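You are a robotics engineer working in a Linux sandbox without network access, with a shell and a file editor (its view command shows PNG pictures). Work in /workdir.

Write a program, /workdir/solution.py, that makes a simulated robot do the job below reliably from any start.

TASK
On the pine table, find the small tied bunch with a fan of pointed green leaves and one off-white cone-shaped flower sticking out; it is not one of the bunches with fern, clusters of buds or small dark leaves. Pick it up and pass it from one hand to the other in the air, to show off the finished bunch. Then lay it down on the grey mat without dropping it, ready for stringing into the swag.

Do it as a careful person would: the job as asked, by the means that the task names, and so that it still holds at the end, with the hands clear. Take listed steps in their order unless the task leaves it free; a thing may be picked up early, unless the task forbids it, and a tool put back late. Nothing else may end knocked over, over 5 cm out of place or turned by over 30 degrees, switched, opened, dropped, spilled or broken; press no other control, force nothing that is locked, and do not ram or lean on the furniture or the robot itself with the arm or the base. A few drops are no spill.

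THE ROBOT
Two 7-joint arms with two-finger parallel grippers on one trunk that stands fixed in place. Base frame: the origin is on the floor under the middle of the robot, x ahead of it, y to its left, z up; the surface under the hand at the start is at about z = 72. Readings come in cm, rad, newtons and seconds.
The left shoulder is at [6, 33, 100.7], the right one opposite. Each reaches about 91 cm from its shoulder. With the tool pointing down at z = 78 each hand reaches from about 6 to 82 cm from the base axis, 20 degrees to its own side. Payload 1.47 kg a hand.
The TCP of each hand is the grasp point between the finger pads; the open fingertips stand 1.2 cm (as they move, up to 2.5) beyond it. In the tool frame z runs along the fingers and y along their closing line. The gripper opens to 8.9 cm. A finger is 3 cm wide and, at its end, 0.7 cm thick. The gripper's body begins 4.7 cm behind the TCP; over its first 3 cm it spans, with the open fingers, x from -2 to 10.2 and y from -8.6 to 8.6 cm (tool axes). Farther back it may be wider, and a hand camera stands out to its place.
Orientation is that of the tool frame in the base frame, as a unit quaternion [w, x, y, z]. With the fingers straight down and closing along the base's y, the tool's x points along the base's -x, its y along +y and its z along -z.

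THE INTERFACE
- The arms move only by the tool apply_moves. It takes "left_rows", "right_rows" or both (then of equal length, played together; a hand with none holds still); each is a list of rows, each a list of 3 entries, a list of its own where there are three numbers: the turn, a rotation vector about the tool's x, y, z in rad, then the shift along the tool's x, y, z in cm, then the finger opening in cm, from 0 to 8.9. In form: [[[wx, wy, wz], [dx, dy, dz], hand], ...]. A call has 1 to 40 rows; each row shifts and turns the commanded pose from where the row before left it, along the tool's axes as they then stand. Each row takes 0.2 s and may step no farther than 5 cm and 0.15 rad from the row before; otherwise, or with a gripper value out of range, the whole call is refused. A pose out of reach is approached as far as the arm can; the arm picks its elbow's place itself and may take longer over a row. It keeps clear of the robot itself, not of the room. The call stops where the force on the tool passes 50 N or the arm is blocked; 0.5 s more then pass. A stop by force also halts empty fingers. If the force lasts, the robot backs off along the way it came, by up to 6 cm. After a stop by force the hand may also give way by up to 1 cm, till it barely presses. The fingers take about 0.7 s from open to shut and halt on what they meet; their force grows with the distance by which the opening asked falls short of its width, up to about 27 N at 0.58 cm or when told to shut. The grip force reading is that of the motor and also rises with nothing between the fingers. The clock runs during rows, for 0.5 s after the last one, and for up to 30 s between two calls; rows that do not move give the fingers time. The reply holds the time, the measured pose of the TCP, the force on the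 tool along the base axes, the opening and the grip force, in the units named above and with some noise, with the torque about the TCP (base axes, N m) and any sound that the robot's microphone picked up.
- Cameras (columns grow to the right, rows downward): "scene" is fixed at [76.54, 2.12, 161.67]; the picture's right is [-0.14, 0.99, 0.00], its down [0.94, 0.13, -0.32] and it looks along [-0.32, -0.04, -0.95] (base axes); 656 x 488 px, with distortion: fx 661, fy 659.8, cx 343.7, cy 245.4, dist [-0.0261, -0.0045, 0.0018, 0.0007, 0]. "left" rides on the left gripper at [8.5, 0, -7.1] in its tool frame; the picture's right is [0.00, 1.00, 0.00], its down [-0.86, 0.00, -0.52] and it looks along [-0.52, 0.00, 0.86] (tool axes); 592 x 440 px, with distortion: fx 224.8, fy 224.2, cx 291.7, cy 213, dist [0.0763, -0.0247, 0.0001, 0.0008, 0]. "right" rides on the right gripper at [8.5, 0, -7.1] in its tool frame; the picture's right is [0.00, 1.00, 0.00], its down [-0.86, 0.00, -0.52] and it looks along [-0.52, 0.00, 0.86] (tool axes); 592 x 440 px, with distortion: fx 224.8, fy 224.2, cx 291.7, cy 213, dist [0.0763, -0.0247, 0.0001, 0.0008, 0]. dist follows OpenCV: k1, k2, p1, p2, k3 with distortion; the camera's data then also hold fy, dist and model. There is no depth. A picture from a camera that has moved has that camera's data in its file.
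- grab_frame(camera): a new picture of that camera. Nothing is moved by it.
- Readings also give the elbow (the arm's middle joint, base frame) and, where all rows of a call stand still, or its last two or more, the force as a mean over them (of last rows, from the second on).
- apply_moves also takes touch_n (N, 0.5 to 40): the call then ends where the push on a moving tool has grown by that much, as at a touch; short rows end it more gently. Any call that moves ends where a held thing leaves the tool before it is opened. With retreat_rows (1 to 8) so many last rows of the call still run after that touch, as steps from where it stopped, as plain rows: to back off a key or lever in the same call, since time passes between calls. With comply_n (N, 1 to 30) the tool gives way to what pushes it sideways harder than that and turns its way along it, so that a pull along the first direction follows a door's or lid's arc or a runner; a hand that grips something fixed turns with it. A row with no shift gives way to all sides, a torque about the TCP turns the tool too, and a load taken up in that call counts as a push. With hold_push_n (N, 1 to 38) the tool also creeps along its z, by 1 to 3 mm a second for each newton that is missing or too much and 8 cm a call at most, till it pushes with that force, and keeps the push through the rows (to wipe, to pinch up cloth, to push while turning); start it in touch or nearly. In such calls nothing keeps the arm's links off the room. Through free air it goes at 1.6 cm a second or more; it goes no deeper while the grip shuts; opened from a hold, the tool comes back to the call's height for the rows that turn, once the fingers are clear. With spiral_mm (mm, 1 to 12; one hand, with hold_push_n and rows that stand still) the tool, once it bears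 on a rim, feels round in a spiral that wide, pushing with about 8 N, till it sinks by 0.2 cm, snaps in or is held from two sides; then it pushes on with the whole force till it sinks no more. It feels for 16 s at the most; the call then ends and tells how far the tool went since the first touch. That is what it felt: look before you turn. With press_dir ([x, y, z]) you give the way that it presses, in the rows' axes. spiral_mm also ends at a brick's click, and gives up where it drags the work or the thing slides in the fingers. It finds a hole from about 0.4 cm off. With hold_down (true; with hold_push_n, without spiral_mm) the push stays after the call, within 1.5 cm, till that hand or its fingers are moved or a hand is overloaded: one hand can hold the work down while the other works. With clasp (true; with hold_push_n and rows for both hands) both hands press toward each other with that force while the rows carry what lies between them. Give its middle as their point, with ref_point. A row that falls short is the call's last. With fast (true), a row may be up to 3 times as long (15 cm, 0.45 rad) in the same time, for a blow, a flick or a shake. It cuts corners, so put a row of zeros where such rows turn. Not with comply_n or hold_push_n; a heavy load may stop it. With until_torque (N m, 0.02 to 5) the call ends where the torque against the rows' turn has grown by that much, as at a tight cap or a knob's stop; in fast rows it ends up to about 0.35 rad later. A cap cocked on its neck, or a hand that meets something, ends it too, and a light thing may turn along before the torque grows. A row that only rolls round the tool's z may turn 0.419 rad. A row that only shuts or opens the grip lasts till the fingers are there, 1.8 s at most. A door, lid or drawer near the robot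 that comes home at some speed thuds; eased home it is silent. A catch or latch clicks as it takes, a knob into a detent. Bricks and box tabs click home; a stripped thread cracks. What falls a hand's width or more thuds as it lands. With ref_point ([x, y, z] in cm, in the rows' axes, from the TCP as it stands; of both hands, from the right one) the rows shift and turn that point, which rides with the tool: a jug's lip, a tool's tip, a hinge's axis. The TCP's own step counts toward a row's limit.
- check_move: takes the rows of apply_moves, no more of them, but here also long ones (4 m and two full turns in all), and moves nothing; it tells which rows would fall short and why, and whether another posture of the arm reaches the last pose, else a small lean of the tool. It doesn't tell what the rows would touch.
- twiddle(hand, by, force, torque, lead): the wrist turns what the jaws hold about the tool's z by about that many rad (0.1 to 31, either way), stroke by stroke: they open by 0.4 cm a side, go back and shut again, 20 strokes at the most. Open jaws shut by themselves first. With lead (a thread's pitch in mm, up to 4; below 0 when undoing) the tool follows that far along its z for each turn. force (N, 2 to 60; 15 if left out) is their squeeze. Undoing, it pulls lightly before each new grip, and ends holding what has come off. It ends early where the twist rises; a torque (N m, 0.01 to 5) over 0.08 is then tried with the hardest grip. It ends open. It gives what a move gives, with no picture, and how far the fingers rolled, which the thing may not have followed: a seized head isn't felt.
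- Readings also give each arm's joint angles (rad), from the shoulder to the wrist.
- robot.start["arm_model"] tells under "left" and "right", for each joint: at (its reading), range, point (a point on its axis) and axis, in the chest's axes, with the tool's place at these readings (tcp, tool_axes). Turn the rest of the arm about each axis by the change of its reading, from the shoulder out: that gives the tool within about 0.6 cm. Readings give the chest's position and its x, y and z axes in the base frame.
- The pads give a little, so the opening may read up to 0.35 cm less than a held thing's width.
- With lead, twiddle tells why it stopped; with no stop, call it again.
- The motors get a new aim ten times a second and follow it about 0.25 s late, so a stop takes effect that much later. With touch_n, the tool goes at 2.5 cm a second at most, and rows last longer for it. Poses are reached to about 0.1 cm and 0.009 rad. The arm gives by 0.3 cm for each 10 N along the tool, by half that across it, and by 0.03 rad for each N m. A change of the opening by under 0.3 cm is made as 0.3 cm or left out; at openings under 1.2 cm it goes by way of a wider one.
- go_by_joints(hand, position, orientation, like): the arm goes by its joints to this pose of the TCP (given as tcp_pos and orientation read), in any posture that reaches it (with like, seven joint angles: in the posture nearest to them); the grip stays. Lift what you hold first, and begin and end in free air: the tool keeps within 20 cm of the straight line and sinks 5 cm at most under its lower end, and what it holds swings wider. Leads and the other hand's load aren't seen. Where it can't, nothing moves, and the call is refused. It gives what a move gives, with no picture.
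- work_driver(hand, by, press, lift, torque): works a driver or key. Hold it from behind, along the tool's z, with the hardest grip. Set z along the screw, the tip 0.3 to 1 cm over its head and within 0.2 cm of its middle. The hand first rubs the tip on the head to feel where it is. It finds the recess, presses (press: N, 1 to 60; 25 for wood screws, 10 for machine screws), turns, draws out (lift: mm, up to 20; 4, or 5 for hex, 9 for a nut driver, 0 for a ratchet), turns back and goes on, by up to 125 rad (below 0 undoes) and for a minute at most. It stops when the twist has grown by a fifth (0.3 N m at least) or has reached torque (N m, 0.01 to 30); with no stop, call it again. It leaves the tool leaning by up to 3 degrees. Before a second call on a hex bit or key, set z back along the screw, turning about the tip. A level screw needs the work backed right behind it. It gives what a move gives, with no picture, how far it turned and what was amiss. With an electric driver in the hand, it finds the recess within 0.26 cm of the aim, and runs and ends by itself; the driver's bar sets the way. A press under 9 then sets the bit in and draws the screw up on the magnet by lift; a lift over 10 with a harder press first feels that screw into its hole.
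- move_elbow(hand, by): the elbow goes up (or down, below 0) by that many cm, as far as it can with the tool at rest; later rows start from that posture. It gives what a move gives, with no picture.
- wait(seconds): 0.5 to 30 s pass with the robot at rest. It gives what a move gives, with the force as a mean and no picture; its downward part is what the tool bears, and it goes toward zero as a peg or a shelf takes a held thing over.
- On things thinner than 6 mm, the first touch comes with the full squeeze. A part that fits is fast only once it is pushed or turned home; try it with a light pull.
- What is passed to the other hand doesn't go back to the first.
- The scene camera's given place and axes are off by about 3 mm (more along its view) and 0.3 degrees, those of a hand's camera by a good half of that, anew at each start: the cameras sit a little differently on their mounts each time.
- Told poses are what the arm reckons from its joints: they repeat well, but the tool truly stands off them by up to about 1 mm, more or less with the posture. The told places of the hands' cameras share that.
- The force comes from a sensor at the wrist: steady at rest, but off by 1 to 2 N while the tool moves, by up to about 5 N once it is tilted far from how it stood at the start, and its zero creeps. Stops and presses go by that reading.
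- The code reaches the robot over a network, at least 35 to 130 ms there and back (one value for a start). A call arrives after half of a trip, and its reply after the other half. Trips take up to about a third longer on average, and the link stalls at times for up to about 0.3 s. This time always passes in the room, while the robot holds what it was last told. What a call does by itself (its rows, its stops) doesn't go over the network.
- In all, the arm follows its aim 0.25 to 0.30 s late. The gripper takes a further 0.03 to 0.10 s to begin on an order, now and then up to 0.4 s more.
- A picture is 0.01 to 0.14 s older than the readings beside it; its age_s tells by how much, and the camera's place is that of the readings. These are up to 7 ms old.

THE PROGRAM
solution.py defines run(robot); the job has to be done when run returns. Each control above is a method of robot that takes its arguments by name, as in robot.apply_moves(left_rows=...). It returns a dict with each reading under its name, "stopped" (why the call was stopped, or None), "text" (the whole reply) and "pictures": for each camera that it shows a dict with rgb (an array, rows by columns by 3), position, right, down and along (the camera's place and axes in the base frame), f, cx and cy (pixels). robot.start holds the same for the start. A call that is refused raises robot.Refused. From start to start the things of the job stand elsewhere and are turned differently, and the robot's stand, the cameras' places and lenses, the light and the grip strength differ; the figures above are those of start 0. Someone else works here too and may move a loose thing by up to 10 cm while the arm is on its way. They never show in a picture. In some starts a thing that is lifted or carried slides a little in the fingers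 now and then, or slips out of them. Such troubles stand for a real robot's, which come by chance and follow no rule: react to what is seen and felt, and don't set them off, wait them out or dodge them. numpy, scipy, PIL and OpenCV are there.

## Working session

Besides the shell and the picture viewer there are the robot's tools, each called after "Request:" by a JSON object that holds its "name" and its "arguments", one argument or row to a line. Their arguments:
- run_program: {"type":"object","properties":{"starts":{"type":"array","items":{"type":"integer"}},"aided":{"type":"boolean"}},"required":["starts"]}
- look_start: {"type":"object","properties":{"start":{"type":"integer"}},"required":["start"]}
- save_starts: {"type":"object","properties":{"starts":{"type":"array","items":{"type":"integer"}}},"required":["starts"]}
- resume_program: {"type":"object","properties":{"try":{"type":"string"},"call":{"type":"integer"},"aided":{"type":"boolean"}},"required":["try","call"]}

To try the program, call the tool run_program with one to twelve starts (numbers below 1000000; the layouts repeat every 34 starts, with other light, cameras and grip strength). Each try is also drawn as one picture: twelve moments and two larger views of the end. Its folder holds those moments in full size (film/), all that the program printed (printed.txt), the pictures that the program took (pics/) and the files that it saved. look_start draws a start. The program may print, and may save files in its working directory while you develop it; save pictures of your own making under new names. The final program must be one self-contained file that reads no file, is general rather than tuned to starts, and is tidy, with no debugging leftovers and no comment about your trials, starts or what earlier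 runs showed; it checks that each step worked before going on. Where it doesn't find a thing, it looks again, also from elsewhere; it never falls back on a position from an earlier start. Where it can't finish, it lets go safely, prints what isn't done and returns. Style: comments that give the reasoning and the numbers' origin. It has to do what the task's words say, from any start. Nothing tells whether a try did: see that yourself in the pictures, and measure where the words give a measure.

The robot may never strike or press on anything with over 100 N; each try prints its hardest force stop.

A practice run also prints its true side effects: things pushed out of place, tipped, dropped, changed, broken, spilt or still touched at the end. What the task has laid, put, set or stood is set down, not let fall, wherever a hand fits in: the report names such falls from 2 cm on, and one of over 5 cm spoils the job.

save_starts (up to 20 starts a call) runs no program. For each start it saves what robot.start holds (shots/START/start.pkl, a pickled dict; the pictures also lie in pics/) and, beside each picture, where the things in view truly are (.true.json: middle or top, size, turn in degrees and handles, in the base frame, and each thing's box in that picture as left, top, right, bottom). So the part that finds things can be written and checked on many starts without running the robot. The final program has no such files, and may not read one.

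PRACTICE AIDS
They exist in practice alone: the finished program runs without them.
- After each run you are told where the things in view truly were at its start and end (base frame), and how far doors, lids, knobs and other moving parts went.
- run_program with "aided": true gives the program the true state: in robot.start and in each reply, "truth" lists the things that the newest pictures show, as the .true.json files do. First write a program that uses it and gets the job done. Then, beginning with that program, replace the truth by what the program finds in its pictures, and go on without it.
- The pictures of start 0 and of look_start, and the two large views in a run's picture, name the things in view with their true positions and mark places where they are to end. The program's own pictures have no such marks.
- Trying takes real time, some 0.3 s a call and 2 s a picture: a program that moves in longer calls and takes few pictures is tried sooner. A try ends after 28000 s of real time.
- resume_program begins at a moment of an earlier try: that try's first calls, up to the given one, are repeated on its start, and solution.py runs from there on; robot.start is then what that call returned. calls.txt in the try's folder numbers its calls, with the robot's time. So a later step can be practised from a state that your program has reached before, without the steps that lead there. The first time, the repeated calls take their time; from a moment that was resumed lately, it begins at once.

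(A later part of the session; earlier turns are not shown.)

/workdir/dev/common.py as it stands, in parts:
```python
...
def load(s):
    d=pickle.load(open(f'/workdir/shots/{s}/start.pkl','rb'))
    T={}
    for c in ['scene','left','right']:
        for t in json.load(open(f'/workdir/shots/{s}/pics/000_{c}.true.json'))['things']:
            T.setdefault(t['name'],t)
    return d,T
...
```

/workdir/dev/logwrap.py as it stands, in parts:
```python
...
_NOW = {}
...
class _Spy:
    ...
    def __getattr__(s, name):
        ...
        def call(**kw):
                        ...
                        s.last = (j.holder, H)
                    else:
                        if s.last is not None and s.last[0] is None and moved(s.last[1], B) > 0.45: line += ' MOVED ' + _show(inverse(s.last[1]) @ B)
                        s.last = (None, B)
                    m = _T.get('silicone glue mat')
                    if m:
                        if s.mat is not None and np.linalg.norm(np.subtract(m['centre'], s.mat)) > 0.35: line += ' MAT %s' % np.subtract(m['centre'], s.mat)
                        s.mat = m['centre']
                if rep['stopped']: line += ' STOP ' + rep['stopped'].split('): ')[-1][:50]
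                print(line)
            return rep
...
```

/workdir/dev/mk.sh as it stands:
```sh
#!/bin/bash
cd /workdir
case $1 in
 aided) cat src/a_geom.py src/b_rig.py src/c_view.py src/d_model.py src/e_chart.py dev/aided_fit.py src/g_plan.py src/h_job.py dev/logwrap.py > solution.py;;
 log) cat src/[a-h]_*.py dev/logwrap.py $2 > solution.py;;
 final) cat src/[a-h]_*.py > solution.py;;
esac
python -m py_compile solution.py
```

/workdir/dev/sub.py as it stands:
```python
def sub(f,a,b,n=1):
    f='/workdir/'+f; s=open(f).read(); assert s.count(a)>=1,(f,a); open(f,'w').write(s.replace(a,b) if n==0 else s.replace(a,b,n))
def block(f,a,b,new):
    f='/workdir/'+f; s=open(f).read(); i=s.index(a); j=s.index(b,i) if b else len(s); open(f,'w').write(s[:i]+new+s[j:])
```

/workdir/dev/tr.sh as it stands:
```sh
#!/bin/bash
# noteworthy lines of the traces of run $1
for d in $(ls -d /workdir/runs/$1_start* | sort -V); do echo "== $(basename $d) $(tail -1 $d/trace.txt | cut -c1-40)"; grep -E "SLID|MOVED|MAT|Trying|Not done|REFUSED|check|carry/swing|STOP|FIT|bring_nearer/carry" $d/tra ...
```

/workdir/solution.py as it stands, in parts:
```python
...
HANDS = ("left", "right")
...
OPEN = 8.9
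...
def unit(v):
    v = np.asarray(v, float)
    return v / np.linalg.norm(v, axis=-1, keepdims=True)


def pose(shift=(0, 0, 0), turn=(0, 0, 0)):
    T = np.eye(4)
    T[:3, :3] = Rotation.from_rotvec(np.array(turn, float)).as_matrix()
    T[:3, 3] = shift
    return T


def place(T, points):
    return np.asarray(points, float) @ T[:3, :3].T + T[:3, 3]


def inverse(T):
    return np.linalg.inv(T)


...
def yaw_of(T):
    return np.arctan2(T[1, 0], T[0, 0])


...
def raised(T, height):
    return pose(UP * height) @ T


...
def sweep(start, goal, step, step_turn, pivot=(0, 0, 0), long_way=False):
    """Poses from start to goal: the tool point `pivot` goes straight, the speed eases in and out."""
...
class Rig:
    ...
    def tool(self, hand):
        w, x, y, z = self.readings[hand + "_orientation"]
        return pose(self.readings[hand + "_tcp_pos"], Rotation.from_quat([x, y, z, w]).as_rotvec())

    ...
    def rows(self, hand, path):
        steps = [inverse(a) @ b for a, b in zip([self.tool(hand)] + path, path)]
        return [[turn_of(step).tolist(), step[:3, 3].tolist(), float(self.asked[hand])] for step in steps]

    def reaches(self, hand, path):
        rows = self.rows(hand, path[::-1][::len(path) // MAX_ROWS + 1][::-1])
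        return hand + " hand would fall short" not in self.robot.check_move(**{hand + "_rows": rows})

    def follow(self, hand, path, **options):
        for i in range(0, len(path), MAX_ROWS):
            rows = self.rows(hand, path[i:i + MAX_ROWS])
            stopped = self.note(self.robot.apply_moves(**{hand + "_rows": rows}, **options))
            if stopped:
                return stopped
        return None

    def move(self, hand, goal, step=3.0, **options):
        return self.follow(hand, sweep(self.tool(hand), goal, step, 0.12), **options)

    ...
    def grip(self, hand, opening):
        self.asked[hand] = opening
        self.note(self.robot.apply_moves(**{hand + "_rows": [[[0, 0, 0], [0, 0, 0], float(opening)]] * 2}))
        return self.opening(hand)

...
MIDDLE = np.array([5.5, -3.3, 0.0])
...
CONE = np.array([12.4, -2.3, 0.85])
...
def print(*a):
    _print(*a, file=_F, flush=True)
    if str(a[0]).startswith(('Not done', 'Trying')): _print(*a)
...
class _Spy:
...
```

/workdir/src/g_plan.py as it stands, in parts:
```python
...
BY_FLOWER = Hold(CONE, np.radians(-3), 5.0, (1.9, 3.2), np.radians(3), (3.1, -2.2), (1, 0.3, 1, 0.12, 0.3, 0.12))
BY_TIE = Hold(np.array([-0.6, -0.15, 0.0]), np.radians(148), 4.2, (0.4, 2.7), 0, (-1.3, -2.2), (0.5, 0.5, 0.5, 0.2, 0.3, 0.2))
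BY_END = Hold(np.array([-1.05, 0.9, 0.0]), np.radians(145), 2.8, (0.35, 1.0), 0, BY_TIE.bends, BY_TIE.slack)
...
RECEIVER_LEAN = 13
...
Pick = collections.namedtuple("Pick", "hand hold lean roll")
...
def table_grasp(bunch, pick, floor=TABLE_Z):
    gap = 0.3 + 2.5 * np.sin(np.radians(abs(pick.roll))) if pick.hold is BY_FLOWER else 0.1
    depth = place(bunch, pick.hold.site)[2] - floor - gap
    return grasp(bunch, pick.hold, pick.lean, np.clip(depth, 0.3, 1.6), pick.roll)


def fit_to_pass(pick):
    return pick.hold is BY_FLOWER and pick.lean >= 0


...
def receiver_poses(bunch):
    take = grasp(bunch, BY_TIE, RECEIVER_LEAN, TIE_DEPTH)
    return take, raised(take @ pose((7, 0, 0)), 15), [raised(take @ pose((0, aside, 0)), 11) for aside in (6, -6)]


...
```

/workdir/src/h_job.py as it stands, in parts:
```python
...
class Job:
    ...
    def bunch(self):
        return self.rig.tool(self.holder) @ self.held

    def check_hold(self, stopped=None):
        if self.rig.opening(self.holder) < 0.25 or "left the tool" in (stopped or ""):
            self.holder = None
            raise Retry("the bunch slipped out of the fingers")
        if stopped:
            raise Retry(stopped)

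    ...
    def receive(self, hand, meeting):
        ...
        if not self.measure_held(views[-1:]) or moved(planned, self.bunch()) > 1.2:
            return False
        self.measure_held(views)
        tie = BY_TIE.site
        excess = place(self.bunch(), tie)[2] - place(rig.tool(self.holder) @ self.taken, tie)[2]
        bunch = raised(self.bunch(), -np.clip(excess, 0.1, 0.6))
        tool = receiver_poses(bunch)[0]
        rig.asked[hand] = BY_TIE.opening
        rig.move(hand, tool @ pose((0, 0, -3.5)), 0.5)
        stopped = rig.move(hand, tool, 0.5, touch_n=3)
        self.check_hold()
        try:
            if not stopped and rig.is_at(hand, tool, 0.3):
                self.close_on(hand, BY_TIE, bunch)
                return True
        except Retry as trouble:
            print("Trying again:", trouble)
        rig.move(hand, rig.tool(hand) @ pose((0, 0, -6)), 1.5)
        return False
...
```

Request:
{"name": "run_program", "arguments": {
  "starts": [17,19,39,37,1021,5101]
}}

```text
start 17: the program ran to its end; ended at 70 s after 50 calls; force stops 0; side effects: none; picture: runs/012_start17/film.png
truly, at the start (base frame, cm): white hop bunch middle [57.3, -9.3, 72.5], turned -119.0 degrees; silicone glue mat middle [68.6, 12.0, 72.6], turned 135.0 degrees; white hop spray of the white hop bunch middle [51.3, -16.1, 73.0], turned to -1.3 degrees (shut 0.0, open 30.0); willow leaf spray of the white hop bunch middle [51.4, -10.1, 72.9], turned to -0.3 degrees (shut 0.0, open 30.0); main spray of the white hop bunch middle [51.8, -9.4, 72.4], turned to 1.3 degrees (shut 0.0, open 30.0); short piece of twine middle [65.4, -14.3, 72.1]; short fern sprig middle [81.3, -10.6, 72.2], turned 135.0 degrees
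truly, at the end (base frame, cm): white hop bunch middle [68.8, 15.9, 73.4], turned -80.0 degrees; silicone glue mat middle [68.7, 12.0, 72.6], turned 135.0 degrees; main spray of the white hop bunch middle [64.5, 12.4, 73.0], turned to 0.4 degrees (shut 0.0, open 30.0); willow leaf spray of the white hop bunch middle [64.6, 11.7, 73.6], turned to -0.0 degrees (shut 0.0, open 30.0); short piece of twine middle [65.4, -14.3, 72.1]
truly, parts that move: white hop spray of the white hop bunch turns from 0 (shut) to 30 (open) degrees: -1.3 at the start, -2.5 to 2 on the way, -1 at the end; willow leaf spray of the white hop bunch turns from 0 (shut) to 30 (open) degrees: -0.3 at the start, -2.3 to -0 on the way, -0 at the end; main spray of the white hop bunch turns from 0 (shut) to 30 (open) degrees: 1.3 at the start, -4.6 to 1.3 on the way, 0.4 at the end; dark eucalyptus spray of the dark eucalyptus bunch turns from 0 (shut) to 30 (open) degrees: -2 at the start, -2 to -2 on the way, -2 at the end; main spray of the dark eucalyptus bunch turns from 0 (shut) to 30 (open) degrees: -0 at the start, -0.1 to -0 on the way, -0 at the end; white bud spray of the bead fern bunch turns from 0 (shut) to 30 (open) degrees: -4.5 at the start, -4.5 to -4.5 on the way, -4.5 at the end; bead fern spray of the bead fern bunch turns from 0 (shut) to 30 (open) degrees: -3.1 at the start, -3.1 to -3.1 on the way, -3.1 at the end; main spray of the bead fern bunch turns from 0 (shut) to 30 (open) degrees: 1.1 at the start, 1.1 to 1.1 on the way, 1.1 at the end

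start 19: the program ran to its end; ended at 74 s after 55 calls; force stops 0; side effects: none; picture: runs/012_start19/film.png
truly, at the start (base frame, cm): white hop bunch middle [55.5, -7.4, 72.5], turned -124.0 degrees; silicone glue mat middle [68.6, 12.0, 72.6], turned 135.0 degrees; short piece of twine middle [65.4, -14.3, 72.1]; white hop spray of the white hop bunch middle [48.9, -13.7, 73.0], turned to -1.6 degrees (shut 0.0, open 30.0); willow leaf spray of the white hop bunch middle [49.6, -7.7, 73.0], turned to 0.2 degrees (shut 0.0, open 30.0); main spray of the white hop bunch middle [49.9, -7.1, 72.4], turned to 0.8 degrees (shut 0.0, open 30.0); short fern sprig middle [81.3, -10.6, 72.2], turned 135.0 degrees; dark eucalyptus bunch middle [80.9, 17.9, 73.4], turned 135.0 degrees; dark eucalyptus spray of the dark eucalyptus bunch middle [84.3, 21.0, 73.6], turned to -2.0 degrees (shut 0.0, open 30.0); main spray of the dark eucalyptus bunch middle [86.4, 23.4, 72.9], turned to -0.0 degrees (shut 0.0, open 30.0)
truly, at the end (base frame, cm): white hop bunch middle [68.9, 16.3, 73.4], turned -82.0 degrees; silicone glue mat middle [68.7, 12.0, 72.6], turned 135.0 degrees; main spray of the white hop bunch middle [64.5, 12.8, 73.0], turned to 0.4 degrees (shut 0.0, open 30.0); willow leaf spray of the white hop bunch middle [64.6, 12.1, 73.6], turned to -0.0 degrees (shut 0.0, open 30.0); short piece of twine middle [65.4, -14.3, 72.1]
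truly, parts that move: white hop spray of the white hop bunch turns from 0 (shut) to 30 (open) degrees: -1.6 at the start, -2.6 to 3.5 on the way, -1.1 at the end; willow leaf spray of the white hop bunch turns from 0 (shut) to 30 (open) degrees: 0.2 at the start, -2.3 to 0.3 on the way, -0 at the end; main spray of the white hop bunch turns from 0 (shut) to 30 (open) degrees: 0.8 at the start, -1.3 to 0.8 on the way, 0.4 at the end; dark eucalyptus spray of the dark eucalyptus bunch turns from 0 (shut) to 30 (open) degrees: -2 at the start, -2 to -2 on the way, -2 at the end; main spray of the dark eucalyptus bunch turns from 0 (shut) to 30 (open) degrees: -0 at the start, -0.1 to -0 on the way, -0 at the end; white bud spray of the bead fern bunch turns from 0 (shut) to 30 (open) degrees: -4.5 at the start, -4.5 to -4.5 on the way, -4.5 at the end; bead fern spray of the bead fern bunch turns from 0 (shut) to 30 (open) degrees: -3.1 at the start, -3.1 to -3.1 on the way, -3.1 at the end; main spray of the bead fern bunch turns from 0 (shut) to 30 (open) degrees: 1.1 at the start, 1.1 to 1.1 on the way, 1.1 at the end

start 39: the program ran to its end; ended at 102 s after 72 calls; force stops 0; side effects: none; picture: runs/012_start39/film.png
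truly, at the start (base frame, cm): white hop bunch middle [71.3, -22.8, 72.5], turned -23.0 degrees; silicone glue mat middle [58.0, 8.5, 72.6], turned 135.0 degrees; willow leaf spray of the white hop bunch middle [72.7, -28.6, 73.0], turned to 0.1 degrees (shut 0.0, open 30.0); short piece of twine middle [54.7, -17.9, 72.1]; main spray of the white hop bunch middle [72.0, -28.4, 72.4], turned to 0.4 degrees (shut 0.0, open 30.0); short fern sprig middle [70.7, -14.2, 72.2], turned 135.0 degrees; white hop spray of the white hop bunch middle [78.7, -28.1, 73.2], turned to -1.1 degrees (shut 0.0, open 30.0); dark eucalyptus bunch middle [70.3, 14.4, 73.4], turned 135.0 degrees; dark eucalyptus spray of the dark eucalyptus bunch middle [73.7, 17.5, 73.6], turned to -2.0 degrees (shut 0.0, open 30.0); main spray of the dark eucalyptus bunch middle [75.8, 19.9, 72.9], turned to -0.0 degrees (shut 0.0, open 30.0); twine offcut middle [81.6, -17.3, 72.1]; wire nippers middle [87.5, -39.7, 72.5], turned 108.0 degrees; nippers handle middle [90.4, -39.7, 72.6], turned to -0.0 degrees (shut 0.0, open 10.0); white bud spray of the bead fern bunch middle [85.0, 10.4, 73.9], turned to -4.5 degrees (shut 0.0, open 30.0); bead fern bunch middle [81.7, 5.7, 72.6], turned 135.0 degrees; bead fern spray of the bead fern bunch middle [87.4, 8.8, 73.1], turned to -3.1 degrees (shut 0.0, open 30.0)
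truly, at the end (base frame, cm): white hop bunch middle [58.5, 12.7, 73.4], turned -84.0 degrees; silicone glue mat middle [58.1, 8.4, 72.6], turned 135.0 degrees; short piece of twine middle [54.7, -17.9, 72.1]
truly, parts that move: willow leaf spray of the white hop bunch turns from 0 (shut) to 30 (open) degrees: 0.1 at the start, -2.3 to 0.1 on the way, -0.1 at the end; main spray of the white hop bunch turns from 0 (shut) to 30 (open) degrees: 0.4 at the start, -1.3 to 0.4 on the way, 0.4 at the end; white hop spray of the white hop bunch turns from 0 (shut) to 30 (open) degrees: -1.1 at the start, -2.5 to 2 on the way, -0.9 at the end; dark eucalyptus spray of the dark eucalyptus bunch turns from 0 (shut) to 30 (open) degrees: -2 at the start, -2 to -2 on the way, -2 at the end; main spray of the dark eucalyptus bunch turns from 0 (shut) to 30 (open) degrees: -0 at the start, -0.1 to -0 on the way, -0 at the end; nippers handle turns from 0 (shut) to 10 (open) degrees: -0 at the start, -0 to -0 on the way, -0 at the end; white bud spray of the bead fern bunch turns from 0 (shut) to 30 (open) degrees: -4.5 at the start, -4.5 to -4.5 on the way, -4.5 at the end; bead fern spray of the bead fern bunch turns from 0 (shut) to 30 (open) degrees: -3.1 at the start, -3.1 to -3.1 on the way, -3.1 at the end

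start 37: the program ran to its end; ended at 80 s after 50 calls; force stops 0; side effects: none; picture: runs/012_start37/film.png
truly, at the start (base frame, cm): white hop bunch middle [40.0, 6.8, 72.5], turned -128.0 degrees; silicone glue mat middle [54.5, 26.2, 72.6], turned 135.0 degrees; short piece of twine middle [51.2, -0.2, 72.1]; white hop spray of the white hop bunch middle [33.0, 1.0, 73.0], turned to -1.6 degrees (shut 0.0, open 30.0); willow leaf spray of the white hop bunch middle [34.1, 7.0, 73.0], turned to 0.2 degrees (shut 0.0, open 30.0); main spray of the white hop bunch middle [34.5, 7.6, 72.4], turned to 0.9 degrees (shut 0.0, open 30.0); short fern sprig middle [67.2, 3.5, 72.2], turned 135.0 degrees; dark eucalyptus bunch middle [66.8, 32.0, 73.4], turned 135.0 degrees; dark eucalyptus spray of the dark eucalyptus bunch middle [70.1, 35.2, 73.6], turned to -2.0 degrees (shut 0.0, open 30.0); main spray of the dark eucalyptus bunch middle [72.3, 37.6, 72.9], turned to -0.0 degrees (shut 0.0, open 30.0); twine offcut middle [78.1, 0.4, 72.1]
truly, at the end (base frame, cm): white hop bunch middle [54.9, 22.1, 73.1], turned 97.0 degrees; silicone glue mat middle [54.5, 26.2, 72.6], turned 135.0 degrees
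truly, parts that move: white hop spray of the white hop bunch turns from 0 (shut) to 30 (open) degrees: -1.6 at the start, -2.7 to 2 on the way, -1 at the end; willow leaf spray of the white hop bunch turns from 0 (shut) to 30 (open) degrees: 0.2 at the start, -2.4 to 0.2 on the way, 0 at the end; main spray of the white hop bunch turns from 0 (shut) to 30 (open) degrees: 0.9 at the start, -4.7 to 1 on the way, 0.4 at the end; dark eucalyptus spray of the dark eucalyptus bunch turns from 0 (shut) to 30 (open) degrees: -2 at the start, -2 to -2 on the way, -2 at the end; main spray of the dark eucalyptus bunch turns from 0 (shut) to 30 (open) degrees: -0 at the start, -0 to -0 on the way, -0 at the end; white bud spray of the bead fern bunch turns from 0 (shut) to 30 (open) degrees: -4.5 at the start, -4.5 to -4.5 on the way, -4.5 at the end; bead fern spray of the bead fern bunch turns from 0 (shut) to 30 (open) degrees: -3.1 at the start, -3.1 to -3.1 on the way, -3.1 at the end; main spray of the bead fern bunch turns from 0 (shut) to 30 (open) degrees: 1.1 at the start, 1.1 to 1.1 on the way, 1.1 at the end

start 1021: the program ran to its end; ended at 72 s after 50 calls; force stops 0; side effects: none; picture: runs/012_start1021/film.png
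truly, at the start (base frame, cm): white hop bunch middle [46.9, -3.3, 72.5], turned 123.0 degrees; silicone glue mat middle [61.6, 19.1, 72.6], turned 135.0 degrees; short piece of twine middle [58.3, -7.3, 72.1]; short fern sprig middle [74.3, -3.5, 72.2], turned 135.0 degrees; main spray of the white hop bunch middle [49.4, 1.7, 72.4], turned to 0.4 degrees (shut 0.0, open 30.0); willow leaf spray of the white hop bunch middle [48.9, 2.3, 73.0], turned to 0.1 degrees (shut 0.0, open 30.0); white hop spray of the white hop bunch middle [43.6, 5.1, 73.2], turned to -1.1 degrees (shut 0.0, open 30.0); twine offcut middle [85.1, -6.7, 72.1]; dark eucalyptus bunch middle [73.9, 25.0, 73.4], turned 135.0 degrees; dark eucalyptus spray of the dark eucalyptus bunch middle [77.2, 28.1, 73.6], turned to -2.0 degrees (shut 0.0, open 30.0); main spray of the dark eucalyptus bunch middle [79.3, 30.5, 72.9], turned to -0.0 degrees (shut 0.0, open 30.0); wire nippers middle [91.1, -29.1, 72.5], turned 108.0 degrees; nippers handle middle [93.9, -29.1, 72.6], turned to -0.0 degrees (shut 0.0, open 10.0)
truly, at the end (base frame, cm): white hop bunch middle [61.7, 23.4, 73.4], turned -81.0 degrees; silicone glue mat middle [61.7, 19.1, 72.6], turned 135.0 degrees; main spray of the white hop bunch middle [57.4, 19.8, 73.0], turned to 0.4 degrees (shut 0.0, open 30.0); willow leaf spray of the white hop bunch middle [57.5, 19.1, 73.6], turned to 0.0 degrees (shut 0.0, open 30.0)
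truly, parts that move: main spray of the white hop bunch turns from 0 (shut) to 30 (open) degrees: 0.4 at the start, -6.5 to 0.4 on the way, 0.4 at the end; willow leaf spray of the white hop bunch turns from 0 (shut) to 30 (open) degrees: 0.1 at the start, -2.3 to 0.1 on the way, 0 at the end; white hop spray of the white hop bunch turns from 0 (shut) to 30 (open) degrees: -1.1 at the start, -2.4 to 2 on the way, -1 at the end; dark eucalyptus spray of the dark eucalyptus bunch turns from 0 (shut) to 30 (open) degrees: -2 at the start, -2 to -2 on the way, -2 at the end; main spray of the dark eucalyptus bunch turns from 0 (shut) to 30 (open) degrees: -0 at the start, -0.1 to -0 on the way, -0 at the end; nippers handle turns from 0 (shut) to 10 (open) degrees: -0 at the start, -0 to -0 on the way, -0 at the end; white bud spray of the bead fern bunch turns from 0 (shut) to 30 (open) degrees: -4.5 at the start, -4.5 to -4.5 on the way, -4.5 at the end; bead fern spray of the bead fern bunch turns from 0 (shut) to 30 (open) degrees: -3.1 at the start, -3.1 to -3.1 on the way, -3.1 at the end

start 5101: the program ran to its end; ended at 69 s after 50 calls; force stops 0; side effects: none; picture: runs/012_start5101/film.png
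truly, at the start (base frame, cm): white hop bunch middle [46.9, -3.3, 72.5], turned 123.0 degrees; silicone glue mat middle [61.6, 19.1, 72.6], turned 135.0 degrees; short piece of twine middle [58.3, -7.3, 72.1]; short fern sprig middle [74.3, -3.5, 72.2], turned 135.0 degrees; main spray of the white hop bunch middle [49.4, 1.7, 72.4], turned to 0.4 degrees (shut 0.0, open 30.0); willow leaf spray of the white hop bunch middle [48.9, 2.3, 73.0], turned to 0.1 degrees (shut 0.0, open 30.0); white hop spray of the white hop bunch middle [43.6, 5.1, 73.2], turned to -1.1 degrees (shut 0.0, open 30.0); twine offcut middle [85.1, -6.7, 72.1]; dark eucalyptus bunch middle [73.9, 25.0, 73.4], turned 135.0 degrees; dark eucalyptus spray of the dark eucalyptus bunch middle [77.2, 28.1, 73.6], turned to -2.0 degrees (shut 0.0, open 30.0); wire nippers middle [91.1, -29.1, 72.5], turned 108.0 degrees; main spray of the dark eucalyptus bunch middle [79.3, 30.5, 72.9], turned to -0.0 degrees (shut 0.0, open 30.0); nippers handle middle [93.9, -29.1, 72.6], turned to -0.0 degrees (shut 0.0, open 10.0)
truly, at the end (base frame, cm): white hop bunch middle [61.9, 23.0, 73.4], turned -85.0 degrees; silicone glue mat middle [61.6, 19.1, 72.6], turned 135.0 degrees; main spray of the white hop bunch middle [57.4, 19.7, 73.0], turned to 0.4 degrees (shut 0.0, open 30.0); willow leaf spray of the white hop bunch middle [57.5, 19.0, 73.6], turned to -0.2 degrees (shut 0.0, open 30.0)
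truly, parts that move: main spray of the white hop bunch turns from 0 (shut) to 30 (open) degrees: 0.4 at the start, -1.3 to 0.4 on the way, 0.4 at the end; willow leaf spray of the white hop bunch turns from 0 (shut) to 30 (open) degrees: 0.1 at the start, -2.3 to 0.1 on the way, -0.2 at the end; white hop spray of the white hop bunch turns from 0 (shut) to 30 (open) degrees: -1.1 at the start, -2.5 to 2 on the way, -0.9 at the end; dark eucalyptus spray of the dark eucalyptus bunch turns from 0 (shut) to 30 (open) degrees: -2 at the start, -2 to -2 on the way, -2 at the end; main spray of the dark eucalyptus bunch turns from 0 (shut) to 30 (open) degrees: -0 at the start, -0.1 to -0 on the way, -0 at the end; nippers handle turns from 0 (shut) to 10 (open) degrees: -0 at the start, -0 to -0 on the way, -0 at the end; white bud spray of the bead fern bunch turns from 0 (shut) to 30 (open) degrees: -4.5 at the start, -4.5 to -4.5 on the way, -4.5 at the end; bead fern spray of the bead fern bunch turns from 0 (shut) to 30 (open) degrees: -3.1 at the start, -3.1 to -3.1 on the way, -3.1 at the end
```

```bash
cd /workdir && dev/tr.sh 012 | cut -c1-170; for s in 17 37 1021 5101 19; do grep -E "receive/close_on|pass_over/grip" runs/012_start$s/trace.txt | cut -c1-100|head -2; done; sed -n 20,36p runs/010_start12/trace.txt | cut -c1-170
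```

```text
== 012_start17 Done: the bunch was passed from hand to 
== 012_start19 Done: the bunch was passed from hand to 
== 012_start37 Done: the bunch was passed from hand to 
== 012_start39 Done: the bunch was passed from hand to 
 12  27.4 r bring_nearer/carry                 [ 71.71 -34.24  79.74] op 8.88/2.69
== 012_start1021 Done: the bunch was passed from hand to 
== 012_start5101 Done: the bunch was passed from hand to 
 23  41.7 l pass_over/receive/close_on/grip    [61.96 10.87 84.34] op 2.23/2.59
 24  42.9 r pass_over/grip                     [62.07 -2.84 86.76] op 2.20/3.44
 23  47.3 r pass_over/receive/close_on/grip    [54.53  1.54 83.99] op 2.64/2.20
 24  48.6 l pass_over/grip                     [53.86 14.67 86.66] op 3.44/2.20
 23  42.6 l pass_over/receive/close_on/grip    [58.   14.91 84.38] op 2.20/2.60
 24  43.8 r pass_over/grip                     [58.14  1.2  86.56] op 2.20/3.45
 23  41.9 l pass_over/receive/close_on/grip    [58.2  15.22 84.19] op 2.23/2.63
 24  43.1 r pass_over/grip                     [58.18  1.18 86.6 ] op 2.23/3.46
 23  43.9 l pass_over/receive/close_on/grip    [57.98 10.62 84.48] op 2.20/2.60
 24  45.1 r pass_over/grip                     [58.05 -2.95 86.92] op 2.20/3.44
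     fit_held n=1 q=[0.85] tie [ 0.36 -0.26 -0.16] cone [ 0.38 -0.21 -0.32] rot [1. 1. 0.]
     fit_held n=3 q=[0.87] tie [ 0.25 -0.19 -0.06] cone [ 0.25 -0.29 -0.31] rot [-0.  1. -0.]
 22  36.9 l pass_over/receive/move             [57.98 15.45 88.25] op 4.16/2.64
 23  39.2 l pass_over/receive/move             [57.71 14.87 84.81] op 4.16/2.64
 24  40.4 l pass_over/receive/close_on/grip    [57.74 14.98 84.77] op 2.20/2.64 SLID d[-0.01 -0.07 -0.15] rpy[-0.  0. -1.]
 25  41.6 r pass_over/grip                     [58.14  0.93 86.18] op 2.20/3.44
 26  42.8 r pass_over/grip                     [58.15  0.92 86.18] op 2.20/5.44
 27  44.7 r pass_over/move                     [58.52 -2.78 89.58] op 2.20/5.44
 28  46.3 r pass_over/move                     [59.16 -8.61 93.45] op 2.20/5.44
 29  48.5 r lay_down/stand_aside/travel/swing  [ 42.64 -42.85 103.71] op 2.20/5.44
     fit_held n=3 q=[0.71] tie [0.11 0.02 0.23] cone [ 0.31  1.94 -0.45] rot [-3.  3.  8.] FIT off
 34  51.8 l lay_down/carry                     [54.44 30.78 79.15] op 2.20/5.44
     fit_held n=3 q=[0.74] tie [0.41 0.17 0.31] cone [0.39 0.01 0.06] rot [ 5.  0. -0.]
 39  54.2 l lay_down/carry                     [54.51 30.85 79.08] op 2.20/5.44
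     fit_held n=3 q=[0.76] tie [0.45 0.24 0.28] cone [ 0.31 -0.55 -0.04] rot [ 5.  0. -3.]
 44  56.0 l lay_down/carry                     [54.31 31.04 79.18] op 2.20/5.44
 45  56.9 l lay_down/set_down/move             [54.29 31.   76.83] op 2.20/5.44
```

```bash
cd /workdir && python - <<'E'
exec(open('dev/sub.py').read())
sub('dev/logwrap.py',"                if rep['stopped']: line +=","""                now = [_NOW.get(k + ' of the white hop bunch', {}).get('now') for k in _AX]
                if rep.get('truth') and None not in now and (min(now) < -2.9 or max(now) > 2.6): line += ' BENT %s' % now
                if rep['stopped']: line +=""")
sub('dev/tr.sh',"SLID|","SLID|BENT|INJECT|")
E
dev/mk.sh log
```

```text
(no output)
```

Request:
{"name": "run_program", "arguments": {
  "starts": [5,1021],
  "aided": true
}}

```text
start 5: the program ran to its end; ended at 107 s after 72 calls; force stops 0; side effects: none; picture: runs/013_start5/film.png
truly, at the start (base frame, cm): white hop bunch middle [71.3, -22.8, 72.5], turned -23.0 degrees; silicone glue mat middle [58.0, 8.5, 72.6], turned 135.0 degrees; dark eucalyptus bunch middle [70.3, 14.4, 73.4], turned 135.0 degrees; dark eucalyptus spray of the dark eucalyptus bunch middle [73.7, 17.5, 73.6], turned to -2.0 degrees (shut 0.0, open 30.0); short piece of twine middle [54.7, -17.9, 72.1]; main spray of the dark eucalyptus bunch middle [75.8, 19.9, 72.9], turned to -0.0 degrees (shut 0.0, open 30.0); bead fern bunch middle [81.7, 5.7, 72.6], turned 135.0 degrees; white bud spray of the bead fern bunch middle [85.0, 10.4, 73.9], turned to -4.5 degrees (shut 0.0, open 30.0); short fern sprig middle [70.7, -14.2, 72.2], turned 135.0 degrees; bead fern spray of the bead fern bunch middle [87.4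, 8.8, 73.1], turned to -3.1 degrees (shut 0.0, open 30.0)
truly, at the end (base frame, cm): white hop bunch middle [58.1, 12.6, 73.4], turned -84.0 degrees; silicone glue mat middle [58.1, 8.5, 72.6], turned 135.0 degrees; short piece of twine middle [54.7, -17.9, 72.1]
truly, parts that move: dark eucalyptus spray of the dark eucalyptus bunch turns from 0 (shut) to 30 (open) degrees: -2 at the start, -2 to -2 on the way, -2 at the end; main spray of the dark eucalyptus bunch turns from 0 (shut) to 30 (open) degrees: -0 at the start, -0 to -0 on the way, -0 at the end; white bud spray of the bead fern bunch turns from 0 (shut) to 30 (open) degrees: -4.5 at the start, -4.5 to -4.5 on the way, -4.5 at the end; bead fern spray of the bead fern bunch turns from 0 (shut) to 30 (open) degrees: -3.1 at the start, -3.1 to -3.1 on the way, -3.1 at the end; white hop spray of the white hop bunch turns from 0 (shut) to 30 (open) degrees: -1.1 at the start, -2.6 to 2.1 on the way, -1.1 at the end; willow leaf spray of the white hop bunch turns from 0 (shut) to 30 (open) degrees: 0.1 at the start, -2.3 to 0.1 on the way, 0.1 at the end; main spray of the white hop bunch turns from 0 (shut) to 30 (open) degrees: 0.4 at the start, -1.3 to 0.5 on the way, 0.4 at the end; nippers handle turns from 0 (shut) to 10 (open) degrees: -0 at the start, -0 to -0 on the way, -0 at the end

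start 1021: the program ran to its end; ended at 70 s after 50 calls; force stops 0; side effects: none; picture: runs/013_start1021/film.png
truly, at the start (base frame, cm): white hop bunch middle [46.9, -3.3, 72.5], turned 123.0 degrees; silicone glue mat middle [61.6, 19.1, 72.6], turned 135.0 degrees; short piece of twine middle [58.3, -7.3, 72.1]; short fern sprig middle [74.3, -3.5, 72.2], turned 135.0 degrees; main spray of the white hop bunch middle [49.4, 1.7, 72.4], turned to 0.4 degrees (shut 0.0, open 30.0); willow leaf spray of the white hop bunch middle [48.9, 2.3, 73.0], turned to 0.1 degrees (shut 0.0, open 30.0); white hop spray of the white hop bunch middle [43.6, 5.1, 73.2], turned to -1.1 degrees (shut 0.0, open 30.0); twine offcut middle [85.1, -6.7, 72.1]; dark eucalyptus bunch middle [73.9, 25.0, 73.4], turned 135.0 degrees; dark eucalyptus spray of the dark eucalyptus bunch middle [77.2, 28.1, 73.6], turned to -2.0 degrees (shut 0.0, open 30.0); main spray of the dark eucalyptus bunch middle [79.3, 30.5, 72.9], turned to -0.0 degrees (shut 0.0, open 30.0); wire nippers middle [91.1, -29.1, 72.5], turned 108.0 degrees; nippers handle middle [93.9, -29.1, 72.6], turned to -0.0 degrees (shut 0.0, open 10.0)
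truly, at the end (base frame, cm): white hop bunch middle [61.7, 23.3, 73.4], turned -81.0 degrees; silicone glue mat middle [61.7, 19.1, 72.6], turned 135.0 degrees; main spray of the white hop bunch middle [57.4, 19.8, 73.0], turned to 0.4 degrees (shut 0.0, open 30.0); willow leaf spray of the white hop bunch middle [57.5, 19.1, 73.6], turned to 0.1 degrees (shut 0.0, open 30.0)
truly, parts that move: main spray of the white hop bunch turns from 0 (shut) to 30 (open) degrees: 0.4 at the start, -6.7 to 0.4 on the way, 0.4 at the end; willow leaf spray of the white hop bunch turns from 0 (shut) to 30 (open) degrees: 0.1 at the start, -2.3 to 0.1 on the way, 0.1 at the end; white hop spray of the white hop bunch turns from 0 (shut) to 30 (open) degrees: -1.1 at the start, -2.4 to 2 on the way, -1 at the end; dark eucalyptus spray of the dark eucalyptus bunch turns from 0 (shut) to 30 (open) degrees: -2 at the start, -2 to -2 on the way, -2 at the end; main spray of the dark eucalyptus bunch turns from 0 (shut) to 30 (open) degrees: -0 at the start, -0.1 to -0 on the way, -0 at the end; nippers handle turns from 0 (shut) to 10 (open) degrees: -0 at the start, -0 to -0 on the way, -0 at the end; white bud spray of the bead fern bunch turns from 0 (shut) to 30 (open) degrees: -4.5 at the start, -4.5 to -4.5 on the way, -4.5 at the end; bead fern spray of the bead fern bunch turns from 0 (shut) to 30 (open) degrees: -3.1 at the start, -3.1 to -3.1 on the way, -3.1 at the end
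```

```bash
cd /workdir && dev/tr.sh 013 | cut -c1-190; sed -n 18,50p runs/013_start1021/trace.txt | cut -c1-150
```

```text
== 013_start5 Done: the bunch was passed from hand to 
 12  27.4 r bring_nearer/carry                 [ 71.76 -34.38  79.7 ] op 8.90/2.69
 17  35.8 r bring_nearer/set_down/move         [ 71.75 -34.35  75.22] op 8.90/2.62 SLID d[ 0.09 -0.01 -0.01] rpy[0. 2. 0.]
== 013_start1021 Done: the bunch was passed from hand to 
 22  39.2 l pass_over/receive/move             [58.14 14.77 84.5 ] op 4.25/2.60 SLID d[ 0.06 -0.13 -0.51] rpy[-0. -4. -1.] BENT [0.2, -2.3, -6.7]
 19  34.6 l pass_over/receive/move             [58.68 15.87 89.37] op 8.88/2.60
     fit_held n=1 q=[0.85] tie [ 0.45 -0.12  0.15] cone [ 0.47 -0.07 -0.02] rot [2. 0. 0.]
     fit_held n=3 q=[0.89] tie [ 0.29 -0.12  0.11] cone [ 0.3  -0.12  0.02] rot [ 0.  0. -0.]
 21  36.8 l pass_over/receive/move             [58.4  15.32 87.89] op 4.20/2.60
 22  39.2 l pass_over/receive/move             [58.14 14.77 84.5 ] op 4.25/2.60 SLID d[ 0.06 -0.13 -0.51] rpy[-0. -4. -1.] BENT [0.2, -2.3, -6.7]
 23  40.5 l pass_over/receive/close_on/grip    [58.1  14.82 84.47] op 2.20/2.60
 24  41.7 r pass_over/grip                     [58.09  1.19 86.69] op 2.20/3.45
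 25  43.0 r pass_over/grip                     [58.09  1.19 86.7 ] op 2.20/5.45
 26  44.8 r pass_over/move                     [58.49 -2.28 90.36] op 2.20/5.45
 27  46.5 r pass_over/move                     [59.11 -8.19 94.62] op 2.20/5.45
 28  49.0 r lay_down/stand_aside/travel/swing  [ 42.65 -42.86 103.71] op 2.20/5.45
     fit_held n=3 q=[0.71] tie [0.07 0.12 0.55] cone [-0.01 -0.42  0.24] rot [ 2.  1. -2.]
 33  52.8 l lay_down/carry                     [61.58 23.57 78.87] op 2.20/5.45
     fit_held n=3 q=[0.77] tie [0.29 0.18 0.25] cone [ 0.14 -0.56  0.23] rot [ 3. -1. -3.]
 38  55.4 l lay_down/carry                     [61.44 23.75 79.06] op 2.20/5.45
 39  56.4 l lay_down/set_down/move             [61.4  23.74 76.63] op 2.20/5.45
 40  59.0 l lay_down/set_down/move             [61.47 23.68 75.5 ] op 2.20/5.45 STOP the force on the tool changed by as much as was as
 41  59.9 l lay_down/set_down/move             [61.47 23.69 75.71] op 2.20/5.45
 42  61.4 l lay_down/set_down/move             [61.48 23.72 75.52] op 2.20/5.45 STOP the force on the tool changed by as much as was as
 43  62.3 l lay_down/set_down/move             [61.47 23.73 75.73] op 2.20/5.45
 44  63.5 l lay_down/set_down/grip             [61.47 23.75 75.76] op 3.35/5.45
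 45  65.5 l lay_down/set_down/move             [61.46 23.73 78.77] op 3.35/5.45
 46  67.2 l lay_down/set_down/move             [61.4  23.66 87.77] op 8.88/5.45
 47  69.2 l lay_down/stand_aside/travel/swing  [ 42.7   42.83 103.69] op 8.88/5.45
     find_bunch n=3 q=[0.8, 0.66] 
Done: the bunch was passed from hand to hand and lies on the mat.
```

```bash
cd /workdir && python - <<'E'
exec(open('dev/sub.py').read())
sub('src/h_job.py',"""        rig.move(hand, tool @ pose((0, 0, -3.5)), 0.5)
        stopped = rig.move(hand, tool, 0.5, touch_n=3)
""","""        beyond = pose(1.3 * unit(tool[:3, 0] * (1, 1, 0))) @ tool
        rig.move(hand, beyond @ pose((0, 0, -3.5)), 0.5)
        stopped = rig.move(hand, beyond, 0.5, touch_n=3) or rig.move(hand, tool, 0.4, touch_n=3)
""")
sub('src/g_plan.py',"np.radians(148), 4.2","np.radians(148), 4.0")
E
cat > dev/inject_body.py <<'E'
_S = {}
_call0 = _Spy.__getattr__
def _stack(): return [fr.name for fr in traceback.extract_stack()]
def _getattr(s, name):
    f = _call0(s, name)
    def call(**kw):
        sc = _S.setdefault('sc', _SC.get(tuple(s.start['right_tcp_pos']), '')); st = _stack()
        if name == 'apply_moves' and not _S.get('done'):
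            k = [k for k in kw if k.endswith('rows')][0]; rows = kw[k]
            if (sc == 'drop_carry' and 'pass_over' in st and 'carry' in st) or (sc == 'drop_after' and 'lay_down' in st and 'carry' in st):
                _S['done'] = 1; print('INJECT', sc); n = len(rows) // 2
                return f(**{k: rows[:n] + [[[0, 0, 0], [0, 0, 0], 6.0]] * 4 + [[[0, 0, 0], [0, 0, 0], 0.0]] * 5})
        if name == 'go_by_joints' and sc == 'drop_pass' and 'lay_down' in st and not _S.get('done'):
            _S['done'] = 1; print('INJECT', sc)
            _call0(s, 'apply_moves')(**{s.job.holder + '_rows': [[[0, 0, 0], [0, 0, 0], 6.0]] * 4 + [[[0, 0, 0], [0, 0, 0], 0.0]] * 5})
        return f(**kw)
    return call
_Spy.__getattr__ = _getattr
_take0, _fb0, _rp0, _close0, _po0 = Job.take, find_bunch, receiver_poses, Job.close_on, Job.pass_over
def _take(self, pick, bunch):
    if _S['sc'] == 'pivot' and not _S.get('done') and fit_to_pass(pick):
        _S['done'] = 1; print('INJECT pivot'); _take0(self, pick._replace(lean=pick.lean + 22), bunch)
        self.held = self.taken = inverse(table_grasp(bunch, pick)) @ bunch
    elif _S['sc'] == 'flip' and not _S.get('done'):
        _S['done'] = 1; print('INJECT flip'); _take0(self, pick, bunch); rig = self.rig; h = pick.hand
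        B = self.bunch(); rig.move(h, raised(rig.tool(h), 14)); B = self.bunch(); c = place(B, CONE)
        for sgn in (-1, 1):
            goal = pose(c) @ pose(turn=sgn * 1.9 * unit(B[:3, 3] - c)) @ pose(-c) @ rig.tool(h); path = sweep(rig.tool(h), goal, 3, 0.12)
            if rig.reaches(h, path): break
        t0 = rig.tool(h); rig.follow(h, path); rig.grip(h, OPEN); rig.move(h, raised(rig.tool(h), 5)); rig.move(h, raised(t0, 5)); rig.grip(h, 0); self.check_hold()
    else: _take0(self, pick, bunch)
Job.take = _take
def _po(self):
    global RECEIVER_LEAN
    if _S['sc'] == 'pivot2' and not _S.get('done'):
        _S['done'] = 1; print('INJECT pivot2'); RECEIVER_LEAN = 33; _po0(self); RECEIVER_LEAN = 13
        B = self.bunch(); self.held = inverse(receiver_poses(B)[0]) @ B; h = self.holder
        self.rig.move(h, B @ inverse(self.held))
    else: _po0(self)
Job.pass_over = _po
def find_bunch(views, table, mat):
    r = _fb0(views, table, mat)
    if _S.get('first') is None:
        _S['first'] = 1
        if _FIRST[0] == 'moved': print('INJECT moved'); r = pose(place(r, MIDDLE) + (-6, 7, 0), (0, 0, yaw_of(r) + 0.6)) @ pose(-MIDDLE)
    return r
_FIRST = ['']; _run1 = run
def run(robot):
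    _FIRST[0] = _SC.get(tuple(robot.start['right_tcp_pos']), ''); _run1(robot)
if any(v == 'end' for v in _SC.values()):
    _cp0 = choose_pick
    def choose_pick(arms, bunch, hands, middle_y, failed):
        if _FIRST[0] == 'end' and len(hands) == 2: return _cp0(arms, bunch, hands, middle_y, failed + [Pick(h, BY_FLOWER, l, 0) for h in HANDS for l in (10, -10, -30) for _ in range(5)])
        return _cp0(arms, bunch, hands, middle_y, failed)
E
cat > dev/inj.py <<'E'
import sys,pickle,subprocess
SC={}
for a in sys.argv[1:]:
    s,sc=a.split('='); SC[tuple(pickle.load(open(f'/workdir/shots/{s}/start.pkl','rb'))['right_tcp_pos'])]=sc
open('/workdir/dev/inject.py','w').write('\n_SC = %r\n'%SC+open('/workdir/dev/inject_body.py').read())
subprocess.run(['/workdir/dev/mk.sh','log','dev/inject.py'])
E
python dev/inj.py 0=drop_carry 1=drop_after 2=drop_pass 4=pivot 6=pivot2 13=moved && grep -n "^_SC" solution.py | cut -c1-200
```

```text
1045:_SC = {(51.05, -21.35, 99.09): 'drop_carry', (48.62, -10.69, 98.55): 'drop_after', (47.3, -24.75, 96.17): 'drop_pass', (46.48, -26.15, 98.43): 'pivot', (50.89, -23.85, 94.21): 'pivot2', (61.2, -2
```

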